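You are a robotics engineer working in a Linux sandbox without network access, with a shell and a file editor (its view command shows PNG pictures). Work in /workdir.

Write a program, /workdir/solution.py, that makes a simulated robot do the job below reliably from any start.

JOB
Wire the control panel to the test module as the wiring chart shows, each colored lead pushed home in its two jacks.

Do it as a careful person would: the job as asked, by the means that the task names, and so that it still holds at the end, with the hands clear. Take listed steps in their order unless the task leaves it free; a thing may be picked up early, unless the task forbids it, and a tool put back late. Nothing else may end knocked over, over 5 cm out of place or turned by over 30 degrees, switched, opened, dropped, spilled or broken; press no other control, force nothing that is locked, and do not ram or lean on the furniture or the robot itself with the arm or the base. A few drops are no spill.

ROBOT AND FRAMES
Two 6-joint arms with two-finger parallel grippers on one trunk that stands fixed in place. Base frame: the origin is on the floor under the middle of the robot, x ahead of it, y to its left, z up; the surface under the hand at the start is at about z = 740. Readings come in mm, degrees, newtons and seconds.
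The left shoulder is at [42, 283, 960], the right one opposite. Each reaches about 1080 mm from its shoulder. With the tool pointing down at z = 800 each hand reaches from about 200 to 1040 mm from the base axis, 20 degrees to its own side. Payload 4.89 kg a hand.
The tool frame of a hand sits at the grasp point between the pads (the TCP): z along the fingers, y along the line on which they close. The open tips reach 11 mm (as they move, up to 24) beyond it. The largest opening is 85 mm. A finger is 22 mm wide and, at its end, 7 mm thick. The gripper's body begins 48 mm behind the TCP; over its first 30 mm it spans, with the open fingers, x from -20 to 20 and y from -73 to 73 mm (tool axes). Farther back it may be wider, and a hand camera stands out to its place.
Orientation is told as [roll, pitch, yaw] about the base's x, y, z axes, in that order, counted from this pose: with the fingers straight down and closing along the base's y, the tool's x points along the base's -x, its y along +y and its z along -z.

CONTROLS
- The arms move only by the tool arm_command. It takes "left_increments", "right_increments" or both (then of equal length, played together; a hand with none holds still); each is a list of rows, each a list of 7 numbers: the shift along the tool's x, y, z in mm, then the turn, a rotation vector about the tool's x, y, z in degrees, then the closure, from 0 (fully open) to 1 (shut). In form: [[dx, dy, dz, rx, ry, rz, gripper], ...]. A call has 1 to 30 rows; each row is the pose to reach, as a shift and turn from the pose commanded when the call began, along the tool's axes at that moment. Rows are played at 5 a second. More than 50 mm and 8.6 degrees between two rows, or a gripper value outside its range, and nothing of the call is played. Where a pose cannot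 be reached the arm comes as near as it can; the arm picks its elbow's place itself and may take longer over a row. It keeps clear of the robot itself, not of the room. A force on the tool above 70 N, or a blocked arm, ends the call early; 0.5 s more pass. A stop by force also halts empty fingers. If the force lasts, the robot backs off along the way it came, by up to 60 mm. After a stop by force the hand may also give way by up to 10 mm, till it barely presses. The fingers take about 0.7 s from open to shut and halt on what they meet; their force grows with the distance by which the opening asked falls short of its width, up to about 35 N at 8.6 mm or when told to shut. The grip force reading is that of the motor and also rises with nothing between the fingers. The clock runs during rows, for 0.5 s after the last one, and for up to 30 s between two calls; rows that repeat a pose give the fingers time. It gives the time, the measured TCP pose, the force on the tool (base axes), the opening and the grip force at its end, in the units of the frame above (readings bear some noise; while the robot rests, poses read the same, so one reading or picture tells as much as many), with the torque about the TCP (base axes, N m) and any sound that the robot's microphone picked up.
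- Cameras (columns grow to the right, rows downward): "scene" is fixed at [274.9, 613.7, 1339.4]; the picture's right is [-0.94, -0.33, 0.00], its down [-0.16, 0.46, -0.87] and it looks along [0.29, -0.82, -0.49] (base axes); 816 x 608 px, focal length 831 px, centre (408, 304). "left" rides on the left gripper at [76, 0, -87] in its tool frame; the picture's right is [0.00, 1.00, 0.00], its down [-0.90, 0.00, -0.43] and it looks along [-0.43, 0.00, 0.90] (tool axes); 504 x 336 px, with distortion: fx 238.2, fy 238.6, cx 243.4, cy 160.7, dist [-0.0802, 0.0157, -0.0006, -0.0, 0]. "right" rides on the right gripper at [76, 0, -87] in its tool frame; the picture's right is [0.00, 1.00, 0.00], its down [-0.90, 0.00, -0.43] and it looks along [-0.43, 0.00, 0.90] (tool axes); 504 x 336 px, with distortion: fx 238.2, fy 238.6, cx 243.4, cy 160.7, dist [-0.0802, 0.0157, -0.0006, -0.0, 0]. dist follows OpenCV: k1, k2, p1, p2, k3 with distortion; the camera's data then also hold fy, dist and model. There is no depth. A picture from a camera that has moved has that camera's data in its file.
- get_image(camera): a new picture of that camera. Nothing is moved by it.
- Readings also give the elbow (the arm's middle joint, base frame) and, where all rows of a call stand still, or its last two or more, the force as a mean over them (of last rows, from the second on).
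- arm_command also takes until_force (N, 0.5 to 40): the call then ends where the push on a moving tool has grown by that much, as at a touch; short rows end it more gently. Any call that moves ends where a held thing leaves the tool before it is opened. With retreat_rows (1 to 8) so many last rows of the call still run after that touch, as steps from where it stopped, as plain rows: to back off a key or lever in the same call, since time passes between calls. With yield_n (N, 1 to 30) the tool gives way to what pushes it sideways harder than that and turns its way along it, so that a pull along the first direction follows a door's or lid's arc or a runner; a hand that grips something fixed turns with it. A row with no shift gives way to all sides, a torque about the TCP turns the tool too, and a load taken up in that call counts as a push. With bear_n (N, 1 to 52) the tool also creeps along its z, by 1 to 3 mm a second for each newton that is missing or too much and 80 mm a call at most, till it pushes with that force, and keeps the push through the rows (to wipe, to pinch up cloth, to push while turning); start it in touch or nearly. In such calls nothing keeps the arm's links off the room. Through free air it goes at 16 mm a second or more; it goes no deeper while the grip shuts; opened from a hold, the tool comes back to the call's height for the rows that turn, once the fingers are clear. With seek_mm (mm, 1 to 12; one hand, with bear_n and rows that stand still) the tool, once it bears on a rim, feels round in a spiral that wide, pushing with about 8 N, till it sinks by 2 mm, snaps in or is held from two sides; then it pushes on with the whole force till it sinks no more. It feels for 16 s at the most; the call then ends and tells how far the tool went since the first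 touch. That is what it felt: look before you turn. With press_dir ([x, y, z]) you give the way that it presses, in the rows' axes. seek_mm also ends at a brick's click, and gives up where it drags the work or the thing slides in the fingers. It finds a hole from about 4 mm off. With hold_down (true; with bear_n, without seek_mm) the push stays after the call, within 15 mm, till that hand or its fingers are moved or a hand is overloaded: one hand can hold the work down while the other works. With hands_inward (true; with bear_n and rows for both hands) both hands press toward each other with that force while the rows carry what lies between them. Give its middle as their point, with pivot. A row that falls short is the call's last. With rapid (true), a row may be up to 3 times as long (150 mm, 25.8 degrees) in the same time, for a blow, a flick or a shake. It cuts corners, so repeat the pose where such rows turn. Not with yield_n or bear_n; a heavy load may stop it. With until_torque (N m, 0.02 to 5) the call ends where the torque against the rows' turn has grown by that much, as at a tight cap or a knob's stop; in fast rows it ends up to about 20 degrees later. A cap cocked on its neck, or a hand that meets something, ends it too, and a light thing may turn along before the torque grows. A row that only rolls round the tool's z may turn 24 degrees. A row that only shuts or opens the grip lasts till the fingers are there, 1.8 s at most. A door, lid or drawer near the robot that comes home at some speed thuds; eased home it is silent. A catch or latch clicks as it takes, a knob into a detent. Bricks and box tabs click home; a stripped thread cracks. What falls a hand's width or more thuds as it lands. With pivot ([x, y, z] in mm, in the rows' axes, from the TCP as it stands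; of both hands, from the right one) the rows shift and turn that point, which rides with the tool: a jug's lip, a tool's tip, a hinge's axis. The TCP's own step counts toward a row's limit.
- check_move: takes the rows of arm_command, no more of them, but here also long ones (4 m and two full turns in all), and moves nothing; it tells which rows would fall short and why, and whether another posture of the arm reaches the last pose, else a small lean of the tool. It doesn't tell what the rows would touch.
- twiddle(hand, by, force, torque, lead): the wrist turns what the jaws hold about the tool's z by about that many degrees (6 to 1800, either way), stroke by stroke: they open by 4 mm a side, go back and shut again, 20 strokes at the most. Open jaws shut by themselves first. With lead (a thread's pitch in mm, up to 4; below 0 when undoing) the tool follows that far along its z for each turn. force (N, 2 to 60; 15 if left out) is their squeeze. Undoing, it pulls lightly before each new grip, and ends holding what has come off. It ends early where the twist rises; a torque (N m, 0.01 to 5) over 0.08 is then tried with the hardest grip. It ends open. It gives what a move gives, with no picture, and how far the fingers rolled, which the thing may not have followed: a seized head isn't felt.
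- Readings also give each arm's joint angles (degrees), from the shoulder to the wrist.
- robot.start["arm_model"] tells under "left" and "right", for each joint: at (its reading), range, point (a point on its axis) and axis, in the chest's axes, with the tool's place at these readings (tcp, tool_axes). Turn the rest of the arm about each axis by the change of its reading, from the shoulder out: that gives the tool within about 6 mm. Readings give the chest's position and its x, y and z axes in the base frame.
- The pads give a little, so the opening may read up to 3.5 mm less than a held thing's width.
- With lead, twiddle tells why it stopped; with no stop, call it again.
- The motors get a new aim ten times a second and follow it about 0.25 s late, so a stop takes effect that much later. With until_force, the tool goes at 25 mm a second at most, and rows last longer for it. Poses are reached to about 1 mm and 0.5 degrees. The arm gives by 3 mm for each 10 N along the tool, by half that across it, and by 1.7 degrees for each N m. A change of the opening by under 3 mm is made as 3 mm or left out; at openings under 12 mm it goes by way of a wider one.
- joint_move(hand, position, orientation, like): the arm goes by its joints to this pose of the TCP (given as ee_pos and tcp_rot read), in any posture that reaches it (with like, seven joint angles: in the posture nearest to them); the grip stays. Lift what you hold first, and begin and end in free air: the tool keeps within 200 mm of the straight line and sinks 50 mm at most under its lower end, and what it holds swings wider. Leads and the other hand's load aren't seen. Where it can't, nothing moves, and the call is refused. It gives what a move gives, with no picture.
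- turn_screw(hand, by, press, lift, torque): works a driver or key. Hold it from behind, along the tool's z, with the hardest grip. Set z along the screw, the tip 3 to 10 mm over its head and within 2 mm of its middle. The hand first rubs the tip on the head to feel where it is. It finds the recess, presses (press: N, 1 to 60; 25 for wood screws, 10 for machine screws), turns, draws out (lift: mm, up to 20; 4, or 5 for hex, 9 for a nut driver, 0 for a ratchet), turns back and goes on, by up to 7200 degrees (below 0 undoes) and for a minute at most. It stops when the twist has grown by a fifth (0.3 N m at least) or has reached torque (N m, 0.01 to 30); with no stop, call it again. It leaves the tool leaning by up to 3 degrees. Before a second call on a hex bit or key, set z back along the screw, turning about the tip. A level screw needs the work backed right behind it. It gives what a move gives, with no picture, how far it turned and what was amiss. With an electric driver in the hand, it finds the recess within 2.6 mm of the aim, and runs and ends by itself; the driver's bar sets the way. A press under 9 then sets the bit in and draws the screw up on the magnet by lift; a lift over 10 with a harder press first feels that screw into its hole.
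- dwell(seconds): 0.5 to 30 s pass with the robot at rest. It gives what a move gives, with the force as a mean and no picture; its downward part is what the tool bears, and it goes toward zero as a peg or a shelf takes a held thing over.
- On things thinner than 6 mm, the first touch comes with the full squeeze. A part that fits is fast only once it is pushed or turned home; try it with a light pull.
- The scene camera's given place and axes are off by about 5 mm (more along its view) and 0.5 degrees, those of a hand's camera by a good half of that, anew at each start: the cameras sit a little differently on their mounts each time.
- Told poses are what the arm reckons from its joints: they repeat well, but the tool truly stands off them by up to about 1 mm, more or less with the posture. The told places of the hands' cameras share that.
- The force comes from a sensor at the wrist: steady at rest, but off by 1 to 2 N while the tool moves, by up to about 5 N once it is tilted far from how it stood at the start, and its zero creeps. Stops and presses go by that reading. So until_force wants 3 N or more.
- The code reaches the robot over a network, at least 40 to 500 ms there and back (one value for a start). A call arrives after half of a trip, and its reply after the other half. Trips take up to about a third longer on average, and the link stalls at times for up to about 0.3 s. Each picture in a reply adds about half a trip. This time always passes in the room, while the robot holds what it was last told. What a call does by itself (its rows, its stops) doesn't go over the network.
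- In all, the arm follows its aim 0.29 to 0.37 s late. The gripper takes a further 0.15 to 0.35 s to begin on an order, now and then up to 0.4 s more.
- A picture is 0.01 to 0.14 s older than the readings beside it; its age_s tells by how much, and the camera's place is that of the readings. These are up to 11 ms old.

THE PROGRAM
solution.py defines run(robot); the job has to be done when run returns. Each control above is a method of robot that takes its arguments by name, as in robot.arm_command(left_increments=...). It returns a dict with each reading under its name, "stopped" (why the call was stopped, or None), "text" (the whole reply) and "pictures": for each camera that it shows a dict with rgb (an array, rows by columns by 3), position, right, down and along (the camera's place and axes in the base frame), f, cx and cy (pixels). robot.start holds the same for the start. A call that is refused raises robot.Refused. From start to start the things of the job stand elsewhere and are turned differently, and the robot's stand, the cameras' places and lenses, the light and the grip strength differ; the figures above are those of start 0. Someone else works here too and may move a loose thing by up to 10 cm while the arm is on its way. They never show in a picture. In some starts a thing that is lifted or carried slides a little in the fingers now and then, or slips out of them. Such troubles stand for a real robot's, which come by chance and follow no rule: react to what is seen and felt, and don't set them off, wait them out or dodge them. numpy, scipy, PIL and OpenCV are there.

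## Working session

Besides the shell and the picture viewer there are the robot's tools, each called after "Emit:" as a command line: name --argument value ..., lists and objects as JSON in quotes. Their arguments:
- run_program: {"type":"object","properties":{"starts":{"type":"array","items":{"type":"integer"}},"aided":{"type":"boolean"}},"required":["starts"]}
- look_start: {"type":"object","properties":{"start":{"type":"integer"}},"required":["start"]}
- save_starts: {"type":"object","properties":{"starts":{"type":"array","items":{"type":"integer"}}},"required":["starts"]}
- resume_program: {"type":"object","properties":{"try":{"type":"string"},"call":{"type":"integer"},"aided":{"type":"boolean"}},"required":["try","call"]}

Start 0 reads:
time_s: 0.0
left_ee_pos: [668.8, 203.3, 1029.4]
left_tcp_rot: [0.0, 0.0, -0.1]
left_contact_force: [0.0, 0.0, 0.0]
left_torque: [0.0, 0.0, 0.0]
left_grip_width: 85.2
left_gripper_force: 0.1
left_joint angles: [7.6, 20.6, 0.0, 82.1, 102.7, 90.0, 7.6]
left_elbow: [208.0, 393.1, 1357.9]
right_ee_pos: [596.9, -331.7, 1097.8]
right_tcp_rot: [-0.1, -0.1, 0.0]
right_contact_force: [0.0, 0.0, 0.0]
right_torque: [0.0, 0.0, 0.0]
right_grip_width: 85.2
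right_gripper_force: 0.0
right_joint angles: [-4.9, 5.0, 0.0, 91.4, 96.5, 90.0, -4.9]
right_elbow: [98.0, -416.1, 1382.9]
chest position: [-0.1, -0.1, 960.0]
chest axes: [[1.0, -0.0004, 0.0], [0.0004, 1.0, 0.0], [0.0, 0.0, 1.0]]
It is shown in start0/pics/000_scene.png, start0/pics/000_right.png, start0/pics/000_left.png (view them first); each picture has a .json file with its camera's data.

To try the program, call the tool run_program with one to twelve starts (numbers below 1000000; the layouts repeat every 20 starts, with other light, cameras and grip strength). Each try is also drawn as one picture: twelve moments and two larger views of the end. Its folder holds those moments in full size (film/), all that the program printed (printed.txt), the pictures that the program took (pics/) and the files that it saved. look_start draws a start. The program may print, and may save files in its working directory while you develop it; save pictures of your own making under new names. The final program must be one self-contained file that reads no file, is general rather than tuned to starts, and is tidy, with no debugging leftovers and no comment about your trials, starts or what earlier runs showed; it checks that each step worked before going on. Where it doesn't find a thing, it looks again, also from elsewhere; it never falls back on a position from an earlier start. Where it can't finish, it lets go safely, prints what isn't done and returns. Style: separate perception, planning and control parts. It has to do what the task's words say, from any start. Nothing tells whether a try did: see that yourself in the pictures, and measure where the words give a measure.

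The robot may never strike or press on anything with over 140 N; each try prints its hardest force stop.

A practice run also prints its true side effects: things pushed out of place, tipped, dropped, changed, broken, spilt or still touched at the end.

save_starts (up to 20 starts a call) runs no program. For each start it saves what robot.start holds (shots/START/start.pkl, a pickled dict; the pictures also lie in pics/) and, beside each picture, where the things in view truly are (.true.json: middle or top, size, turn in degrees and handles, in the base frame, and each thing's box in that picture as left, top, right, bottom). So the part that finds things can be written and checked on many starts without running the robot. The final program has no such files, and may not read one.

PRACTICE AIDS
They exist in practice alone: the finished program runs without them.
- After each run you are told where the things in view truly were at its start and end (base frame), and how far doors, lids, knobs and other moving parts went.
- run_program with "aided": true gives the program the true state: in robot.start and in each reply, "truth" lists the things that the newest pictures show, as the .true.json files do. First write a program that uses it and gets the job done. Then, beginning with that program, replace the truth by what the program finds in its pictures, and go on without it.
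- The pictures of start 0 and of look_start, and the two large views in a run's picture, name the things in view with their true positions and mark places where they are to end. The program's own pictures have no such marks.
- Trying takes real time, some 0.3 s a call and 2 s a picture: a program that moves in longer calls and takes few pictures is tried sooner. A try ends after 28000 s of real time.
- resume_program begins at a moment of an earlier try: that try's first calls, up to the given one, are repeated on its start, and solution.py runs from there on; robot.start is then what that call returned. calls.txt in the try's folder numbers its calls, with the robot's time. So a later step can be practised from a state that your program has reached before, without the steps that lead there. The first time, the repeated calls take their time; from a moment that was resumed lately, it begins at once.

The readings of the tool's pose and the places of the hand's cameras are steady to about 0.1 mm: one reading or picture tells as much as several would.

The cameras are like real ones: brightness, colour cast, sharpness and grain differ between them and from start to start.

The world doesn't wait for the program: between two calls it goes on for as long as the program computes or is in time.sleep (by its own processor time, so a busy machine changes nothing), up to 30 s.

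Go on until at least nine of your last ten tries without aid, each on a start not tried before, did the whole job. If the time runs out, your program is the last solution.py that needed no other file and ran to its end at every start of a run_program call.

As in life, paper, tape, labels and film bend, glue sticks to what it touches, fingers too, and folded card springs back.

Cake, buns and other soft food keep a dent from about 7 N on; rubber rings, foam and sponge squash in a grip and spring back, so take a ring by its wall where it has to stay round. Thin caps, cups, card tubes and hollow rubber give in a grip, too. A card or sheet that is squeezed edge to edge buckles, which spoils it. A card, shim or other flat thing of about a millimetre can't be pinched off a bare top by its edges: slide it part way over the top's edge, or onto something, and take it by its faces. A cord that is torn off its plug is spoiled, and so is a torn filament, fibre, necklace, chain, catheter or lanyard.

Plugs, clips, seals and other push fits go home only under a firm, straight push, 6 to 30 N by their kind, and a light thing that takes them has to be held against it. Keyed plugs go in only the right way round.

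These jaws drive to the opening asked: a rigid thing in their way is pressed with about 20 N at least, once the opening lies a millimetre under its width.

```bash
cd /workdir; ls -laR . | head -50; cat start0/pics/*.json; nproc; free -g; python3 -V; pip list 2>/dev/null
```

```text
.:
total 16
drwxr-xr-x  4 agent agent 4096 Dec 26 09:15 .
drwxr-xr-x 22 root  root  4096 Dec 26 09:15 ..
drwxr-xr-x  2 agent agent 4096 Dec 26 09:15 pics
drwxr-xr-x  3 agent agent 4096 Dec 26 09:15 start0

./pics:
total 8
drwxr-xr-x 2 agent agent 4096 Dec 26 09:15 .
drwxr-xr-x 4 agent agent 4096 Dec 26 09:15 ..

./start0:
total 12
drwxr-xr-x 3 agent agent 4096 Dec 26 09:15 .
drwxr-xr-x 4 agent agent 4096 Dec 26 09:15 ..
drwxr-xr-x 2 agent agent 4096 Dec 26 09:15 pics

./start0/pics:
total 1168
drwxr-xr-x 2 agent agent   4096 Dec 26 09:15 .
drwxr-xr-x 3 agent agent   4096 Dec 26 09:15 ..
-rw-r--r-- 1 agent agent    272 Jan  1  1970 000_left.json
-rw-r--r-- 1 agent agent 243085 Jan  1  1970 000_left.png
-rw-r--r-- 1 agent agent    273 Jan  1  1970 000_right.json
-rw-r--r-- 1 agent agent 279986 Jan  1  1970 000_right.png
-rw-r--r-- 1 agent agent    196 Jan  1  1970 000_scene.json
-rw-r--r-- 1 agent agent 643229 Jan  1  1970 000_scene.png
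{"position": [592.1, 203.1, 1116.9], "right": [0.0026, 1.0, -0.0004], "down": [0.9023, -0.0022, 0.4311], "along": [0.4311, -0.0015, -0.9023], "f": 238.2, "cx": 243.4, "cy": 160.7, "fy": 238.6, "dist": [-0.0802, 0.0157, -0.0006, -0.0, 0], "model": "radial", "age_s": 0.023}{"position": [520.8, -330.9, 1184.3], "right": [0.0011, 1.0, -0.0014], "down": [0.9014, -0.0004, 0.4331], "along": [0.4331, -0.0018, -0.9014], "f": 238.2, "cx": 243.4, "cy": 160.7, "fy": 238.6, "dist": [-0.0802, 0.0157, -0.0006, -0.0, 0], "model": "radial", "age_s": 0.023}{"position": [274.9, 613.7, 1339.4], "right": [-0.9448, -0.3275, 0.0], "down": [-0.1599, 0.4612, -0.8728], "along": [0.2859, -0.8247, -0.4881], "f": 830.8, "cx": 408.0, "cy": 304.0, "age_s": 0.11}2
               total        used        free      shared  buff/cache   available
Mem:               3           0           3           0           0           3
Swap:              0           0           0
Python 3.13.15
```

View /workdir/start0/pics/000_scene.png

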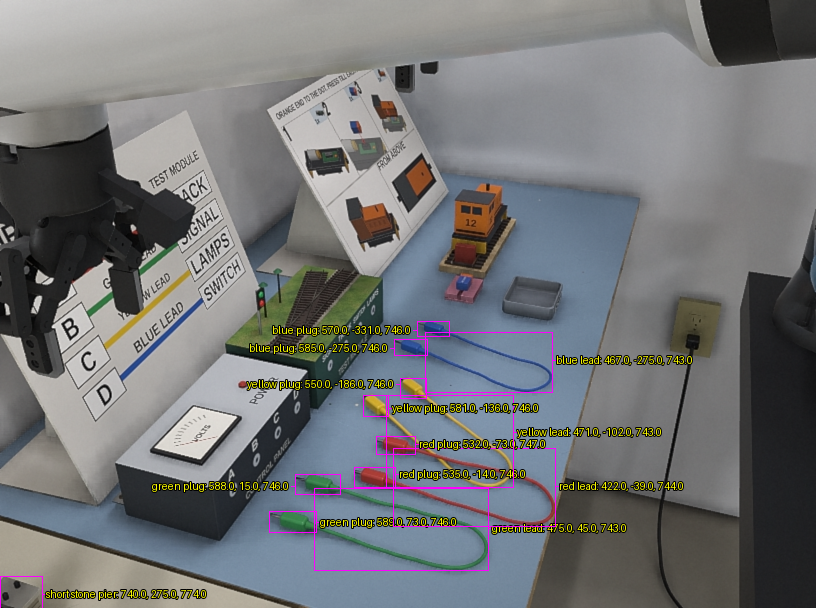

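View /workdir/start0/pics/000_left.png

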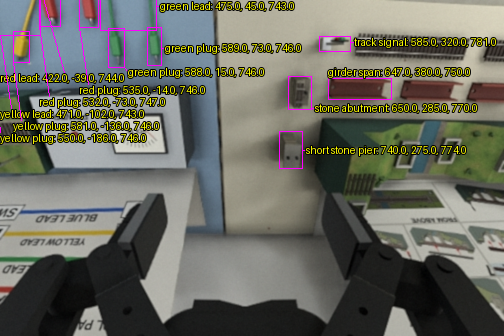

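View /workdir/start0/pics/000_right.png

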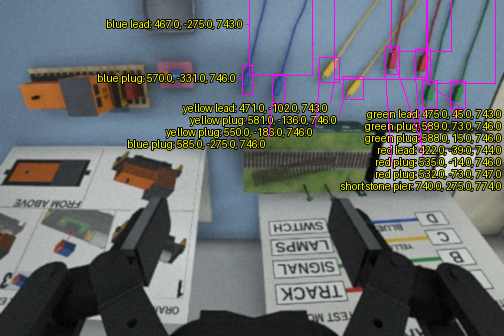

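Emit:
save_starts --starts '[0,1,2,3,4,5,6,7,8,9,10,11,12,13,14,15,16,17,18,19]'

```text
shots/0: start.pkl, pics/000_scene.true.json, pics/000_right.true.json, pics/000_left.true.json
shots/1: start.pkl, pics/000_scene.true.json, pics/000_right.true.json, pics/000_left.true.json
shots/2: start.pkl, pics/000_scene.true.json, pics/000_right.true.json, pics/000_left.true.json
shots/3: start.pkl, pics/000_scene.true.json, pics/000_right.true.json, pics/000_left.true.json
shots/4: start.pkl, pics/000_scene.true.json, pics/000_right.true.json, pics/000_left.true.json
shots/5: start.pkl, pics/000_scene.true.json, pics/000_right.true.json, pics/000_left.true.json
shots/6: start.pkl, pics/000_scene.true.json, pics/000_right.true.json, pics/000_left.true.json
shots/7: start.pkl, pics/000_scene.true.json, pics/000_right.true.json, pics/000_left.true.json
shots/8: start.pkl, pics/000_scene.true.json, pics/000_right.true.json, pics/000_left.true.json
shots/9: start.pkl, pics/000_scene.true.json, pics/000_right.true.json, pics/000_left.true.json
shots/10: start.pkl, pics/000_scene.true.json, pics/000_right.true.json, pics/000_left.true.json
shots/11: start.pkl, pics/000_scene.true.json, pics/000_right.true.json, pics/000_left.true.json
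shots/12: start.pkl, pics/000_scene.true.json, pics/000_right.true.json, pics/000_left.true.json
shots/13: start.pkl, pics/000_scene.true.json, pics/000_right.true.json, pics/000_left.true.json
shots/14: start.pkl, pics/000_scene.true.json, pics/000_right.true.json, pics/000_left.true.json
shots/15: start.pkl, pics/000_scene.true.json, pics/000_right.true.json, pics/000_left.true.json
shots/16: start.pkl, pics/000_scene.true.json, pics/000_right.true.json, pics/000_left.true.json
shots/17: start.pkl, pics/000_scene.true.json, pics/000_right.true.json, pics/000_left.true.json
shots/18: start.pkl, pics/000_scene.true.json, pics/000_right.true.json, pics/000_left.true.json
shots/19: start.pkl, pics/000_scene.true.json, pics/000_right.true.json, pics/000_left.true.json
```

```bash
cd /workdir; ls -R shots | head -40; python3 -c "
import numpy, scipy, cv2, PIL
print(numpy.__version__, scipy.__version__, cv2.__version__, PIL.__version__)"; fc-list | head; find / -name "*.ttf" 2>/dev/null | head
```

```text
shots:
0
1
10
11
12
13
14
15
16
17
18
19
2
3
4
5
6
7
8
9

shots/0:
pics
start.pkl

shots/0/pics:
000_left.json
000_left.png
000_left.true.json
000_right.json
000_right.png
000_right.true.json
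000_scene.json
000_scene.png
000_scene.true.json

shots/1:
pics
start.pkl
2.3.5 1.16.1 4.12.0 12.3.0
```

```bash
cd /workdir; cat shots/0/pics/000_scene.true.json; echo; cat shots/0/pics/000_right.true.json; echo; python3 -c "
import pickle
d=pickle.load(open('shots/0/start.pkl','rb'))
for k,v in d.items():
    if k=='pictures':
        for c,p in v.items():
            print(c,{a:(b if a!='rgb' else b.shape) for a,b in p.items()})
    else: print(k,':',v)
"
```

```text
{"time_s": 0.0, "things": [{"name": "green lead", "centre": [475.0, 45.0, 743.0], "corners": [[404.0, 26.0, 742.0], [565.0, 15.0, 746.0], [565.0, 73.0, 746.0], [405.0, 65.0, 742.0]], "top_z": 746.0, "box": [314, 488, 488, 570]}, {"name": "green plug", "centre": [589.0, 73.0, 746.0], "size": [13.0, 13.0, 51.0], "yaw": -91.0, "tilt": 90, "foot_top_z": [740.0, 753.0], "box": [269, 511, 316, 532]}, {"name": "green plug", "centre": [588.0, 15.0, 746.0], "size": [13.0, 13.0, 51.0], "yaw": -91.0, "tilt": 90, "foot_top_z": [740.0, 753.0], "box": [295, 474, 340, 494]}, {"name": "red lead", "centre": [422.0, -39.0, 744.0], "corners": [[511.0, -72.0, 747.0], [514.0, -14.0, 746.0], [352.0, -14.0, 742.0], [355.0, -56.0, 743.0]], "top_z": 747.0, "box": [393, 448, 555, 526]}, {"name": "red plug", "centre": [535.0, -14.0, 746.0], "size": [13.0, 13.0, 46.0], "yaw": -93.0, "tilt": 90, "foot_top_z": [740.0, 753.0], "box": [354, 467, 395, 487]}, {"name": "red plug", "centre": [532.0, -73.0, 747.0], "size": [13.0, 13.0, 46.0], "yaw": -92.0, "tilt": 90, "foot_top_z": [740.0, 753.0], "box": [376, 436, 415, 454]}, {"name": "yellow lead", "centre": [471.0, -102.0, 743.0], "corners": [[532.0, -174.0, 746.0], [563.0, -125.0, 746.0], [418.0, -48.0, 742.0], [400.0, -81.0, 742.0]], "top_z": 746.0, "box": [386, 395, 513, 487]}, {"name":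 "yellow plug", "centre": [581.0, -136.0, 746.0], "size": [13.0, 13.0, 46.0], "yaw": -122.0, "tilt": 90, "foot_top_z": [740.0, 753.0], "box": [363, 395, 388, 416]}, {"name": "yellow plug", "centre": [550.0, -186.0, 746.0], "size": [13.0, 13.0, 46.0], "yaw": -122.0, "tilt": 90, "foot_top_z": [740.0, 753.0], "box": [400, 378, 426, 398]}, {"name": "blue lead", "centre": [467.0, -275.0, 743.0], "corners": [[548.0, -325.0, 746.0], [562.0, -269.0, 746.0], [412.0, -235.0, 742.0], [395.0, -281.0, 742.0]], "top_z": 746.0, "box": [425, 332, 552, 392]}, {"name": "blue plug", "centre": [585.0, -275.0, 746.0], "size": [13.0, 13.0, 51.0], "yaw": -104.0, "tilt": 90, "foot_top_z": [740.0, 753.0], "box": [394, 339, 427, 355]}, {"name": "blue plug", "centre": [570.0, -331.0, 746.0], "size": [13.0, 13.0, 51.0], "yaw": -104.0, "tilt": 90, "foot_top_z": [740.0, 753.0], "box": [417, 321, 449, 336]}, {"name": "stone abutment", "centre": [650.0, 285.0, 770.0], "size": [24.0, 38.0, 60.0], "yaw": -90.0, "tilt": 0, "foot_top_z": [740.0, 800.0]}, {"name": "short stone pier", "centre": [740.0, 275.0, 774.0], "size": [24.0, 38.0, 68.0], "yaw": -90.0, "tilt": 0, "foot_top_z": [740.0, 808.0], "box": [0, 576, 42, 608]}, {"name": "track signal", "centre": [585.0, 320.0, 781.0], "size": [16.0, 14.0, 82.0], "yaw": 180.0, "tilt": 0, "foot_top_z": [740.0, 822.0]}, {"name": "girder span", "centre": [647.0, 380.0, 750.0], "size": [87.0, 28.0, 20.0], "yaw": -90.0, "tilt": 0, "foot_top_z": [740.0, 760.0]}]}
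{"time_s": 0.0, "things": [{"name": "green lead", "centre": [475.0, 45.0, 743.0], "corners": [[404.0, 26.0, 742.0], [565.0, 15.0, 746.0], [565.0, 73.0, 746.0], [405.0, 65.0, 742.0]], "top_z": 746.0, "box": [427, -21, 495, 83]}, {"name": "green plug", "centre": [589.0, 73.0, 746.0], "size": [13.0, 13.0, 51.0], "yaw": -91.0, "tilt": 90, "foot_top_z": [740.0, 753.0], "box": [450, 81, 465, 108]}, {"name": "green plug", "centre": [588.0, 15.0, 746.0], "size": [13.0, 13.0, 51.0], "yaw": -91.0, "tilt": 90, "foot_top_z": [740.0, 753.0], "box": [422, 80, 437, 108]}, {"name": "red lead", "centre": [422.0, -39.0, 744.0], "corners": [[511.0, -72.0, 747.0], [514.0, -14.0, 746.0], [352.0, -14.0, 742.0], [355.0, -56.0, 743.0]], "top_z": 747.0, "box": [391, -23, 451, 51]}, {"name": "red plug", "centre": [535.0, -14.0, 746.0], "size": [13.0, 13.0, 46.0], "yaw": -93.0, "tilt": 90, "foot_top_z": [740.0, 753.0], "box": [415, 49, 430, 77]}, {"name": "red plug", "centre": [532.0, -73.0, 747.0], "size": [13.0, 13.0, 46.0], "yaw": -92.0, "tilt": 90, "foot_top_z": [740.0, 753.0], "box": [385, 46, 399, 74]}, {"name": "yellow lead", "centre": [471.0, -102.0, 743.0], "corners": [[532.0, -174.0, 746.0], [563.0, -125.0, 746.0], [418.0, -48.0, 742.0], [400.0, -81.0, 742.0]], "top_z": 746.0, "box": [334, -26, 426, 79]}, {"name": "yellow plug", "centre": [581.0, -136.0, 746.0], "size": [13.0, 13.0, 46.0], "yaw": -122.0, "tilt": 90, "foot_top_z": [740.0, 753.0], "box": [343, 76, 363, 99]}, {"name": "yellow plug", "centre": [550.0, -186.0, 746.0], "size": [13.0, 13.0, 46.0], "yaw": -122.0, "tilt": 90, "foot_top_z": [740.0, 753.0], "box": [319, 57, 339, 82]}, {"name": "blue lead", "centre": [467.0, -275.0, 743.0], "corners": [[548.0, -325.0, 746.0], [562.0, -269.0, 746.0], [412.0, -235.0, 742.0], [395.0, -281.0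, 742.0]], "top_z": 746.0, "box": [249, -27, 312, 75]}, {"name": "blue plug", "centre": [585.0, -275.0, 746.0], "size": [13.0, 13.0, 51.0], "yaw": -104.0, "tilt": 90, "foot_top_z": [740.0, 753.0], "box": [272, 74, 284, 102]}, {"name": "blue plug", "centre": [570.0, -331.0, 746.0], "size": [13.0, 13.0, 51.0], "yaw": -104.0, "tilt": 90, "foot_top_z": [740.0, 753.0], "box": [242, 65, 252, 95]}, {"name": "stone abutment", "centre": [650.0, 285.0, 770.0], "size": [24.0, 38.0, 60.0], "yaw": -90.0, "tilt": 0, "foot_top_z": [740.0, 800.0]}, {"name": "short stone pier", "centre": [740.0, 275.0, 774.0], "size": [24.0, 38.0, 68.0], "yaw": -90.0, "tilt": 0, "foot_top_z": [740.0, 808.0], "box": [504, 157, 516, 178]}, {"name": "track signal", "centre": [585.0, 320.0, 781.0], "size": [16.0, 14.0, 82.0], "yaw": 180.0, "tilt": 0, "foot_top_z": [740.0, 822.0]}, {"name": "girder span", "centre": [647.0, 380.0, 750.0], "size": [87.0, 28.0, 20.0], "yaw": -90.0, "tilt": 0, "foot_top_z": [740.0, 760.0]}]}
stopped : None
text : time_s: 0.0
left_ee_pos: [668.8, 203.3, 1029.4]
left_tcp_rot: [0.0, 0.0, -0.1]
left_contact_force: [0.0, 0.0, 0.0]
left_torque: [0.0, 0.0, 0.0]
left_grip_width: 85.2
left_gripper_force: 0.1
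left_joint angles: [7.6, 20.6, 0.0, 82.1, 102.7, 90.0, 7.6]
left_elbow: [208.0, 393.1, 1357.9]
right_ee_pos: [596.9, -331.7, 1097.8]
right_tcp_rot: [-0.1, -0.1, 0.0]
right_contact_force: [0.0, 0.0, 0.0]
right_torque: [0.0, 0.0, 0.0]
right_grip_width: 85.2
right_gripper_force: 0.0
right_joint angles: [-4.9, 5.0, 0.0, 91.4, 96.5, 90.0, -4.9]
right_elbow: [98.0, -416.1, 1382.9]
chest position: [-0.1, -0.1, 960.0]
chest axes: [[1.0, -0.0004, 0.0], [0.0004, 1.0, 0.0], [0.0, 0.0, 1.0]]
time_s : 0.0
left_ee_pos : [668.8, 203.3, 1029.4]
left_tcp_rot : [0.0, 0.0, -0.1]
left_contact_force : [0.0, 0.0, 0.0]
left_torque : [0.0, 0.0, 0.0]
left_grip_width : 85.2
left_gripper_force : 0.1
left_joint angles : [7.6, 20.6, 0.0, 82.1, 102.7, 90.0, 7.6]
left_elbow : [208.0, 393.1, 1357.9]
right_ee_pos : [596.9, -331.7, 1097.8]
right_tcp_rot : [-0.1, -0.1, 0.0]
right_contact_force : [0.0, 0.0, 0.0]
right_torque : [0.0, 0.0, 0.0]
right_grip_width : 85.2
right_gripper_force : 0.0
right_joint angles : [-4.9, 5.0, 0.0, 91.4, 96.5, 90.0, -4.9]
right_elbow : [98.0, -416.1, 1382.9]
chest position : [-0.1, -0.1, 960.0]
chest axes : [[1.0, -0.0004, 0.0], [0.0004, 1.0, 0.0], [0.0, 0.0, 1.0]]
scene {'position': array([ 274.9,  613.7, 1339.4]), 'right': array([-0.9448, -0.3275,  0.    ]), 'down': array([-0.1599,  0.4612, -0.8728]), 'along': array([ 0.2859, -0.8247, -0.4881]), 'f': 830.8, 'cx': 408.0, 'cy': 304.0, 'age_s': 0.11, 'rgb': (608, 816, 3)}
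right {'position': array([ 520.8, -330.9, 1184.3]), 'right': array([ 0.0011,  1.    , -0.0014]), 'down': array([ 9.014e-01, -4.000e-04,  4.331e-01]), 'along': array([ 0.4331, -0.0018, -0.9014]), 'f': 238.2, 'cx': 243.4, 'cy': 160.7, 'fy': 238.6, 'dist': array([-0.0802,  0.0157, -0.0006, -0.    ,  0.    ]), 'model': 'radial', 'age_s': 0.023, 'rgb': (336, 504, 3)}
left {'position': array([ 592.1,  203.1, 1116.9]), 'right': array([ 2.6e-03,  1.0e+00, -4.0e-04]), 'down': array([ 0.9023, -0.0022,  0.4311]), 'along': array([ 0.4311, -0.0015, -0.9023]), 'f': 238.2, 'cx': 243.4, 'cy': 160.7, 'fy': 238.6, 'dist': array([-0.0802,  0.0157, -0.0006, -0.    ,  0.    ]), 'model': 'radial', 'age_s': 0.023, 'rgb': (336, 504, 3)}
arm_model : {'left': {'at': [7.6, 20.62, 0.0, 82.12, 102.74, 90.0, 7.56], 'range': [[-170.0, 170.0], [-95.0, 112.0], [0.0, 0.0], [2.0, 164.0], [-66.0, 273.0], [-170.0, 170.0], [-175.0, 175.0]], 'point': [[60.0, 420.0, 0.0], [41.7, 283.2, 0.0], [41.7, 283.2, 0.0], [207.4, 393.3, 397.8], [586.4, 342.7, 311.3], [569.6, 216.8, 311.3], [668.8, 203.6, 211.4]], 'axis': [[0.0, 0.0, -1.0], [0.1323, 0.9912, 0.0], [0.0, 0.0, 0.0], [0.1323, 0.9912, 0.0], [-0.1323, -0.9912, 0.0], [0.9912, -0.1323, 0.0001], [-0.0001, 0.0, 1.0]], 'slides': [False, False, False, False, False, False, False], 'tcp': [668.8, 203.6, 69.3], 'tool_axes': [[-1.0, 0.0007, -0.0001], [0.0007, 1.0, 0.0], [0.0001, 0.0, -1.0]]}, 'right': {'at': [-4.86, 5.04, 0.0, 91.36, 96.53, 90.04, -4.93], 'range': [[-170.0, 170.0], [-95.0, 112.0], [0.0, 0.0], [2.0, 164.0], [-66.0, 273.0], [-170.0, 170.0], [-175.0, 175.0]], 'point': [[60.0, -420.0, 0.0], [71.7, -282.5, 0.0], [71.7, -282.5, 0.0], [97.8, -416.2, 423.4], [485.9, -449.2, 379.7], [496.7, -322.7, 379.7], [596.6, -331.2, 280.0]], 'axis': [[0.0, 0.0, 1.0], [0.0848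, 0.9964, 0.0], [0.0, 0.0, 0.0], [0.0848, 0.9964, 0.0], [-0.0848, -0.9964, 0.0], [-0.9964, 0.0848, -0.0025], [0.0024, -0.0009, -1.0]], 'slides': [False, False, False, False, False, False, False], 'tcp': [596.9, -331.4, 137.9], 'tool_axes': [[-1.0, -0.0012, -0.0024], [-0.0012, 1.0, -0.0009], [0.0024, -0.0009, -1.0]]}}
```

```bash
cd /workdir; mkdir -p dev; python3 -c "
from PIL import Image
for g in range(5):
    im=Image.new('RGB',(816*2,608*2))
    for i in range(4):
        im.paste(Image.open(f'shots/{g*4+i}/pics/000_scene.png'),((i%2)*816,(i//2)*608))
    im.save(f'dev/scenes{g}.png')
"
```

```text
(no output)
```

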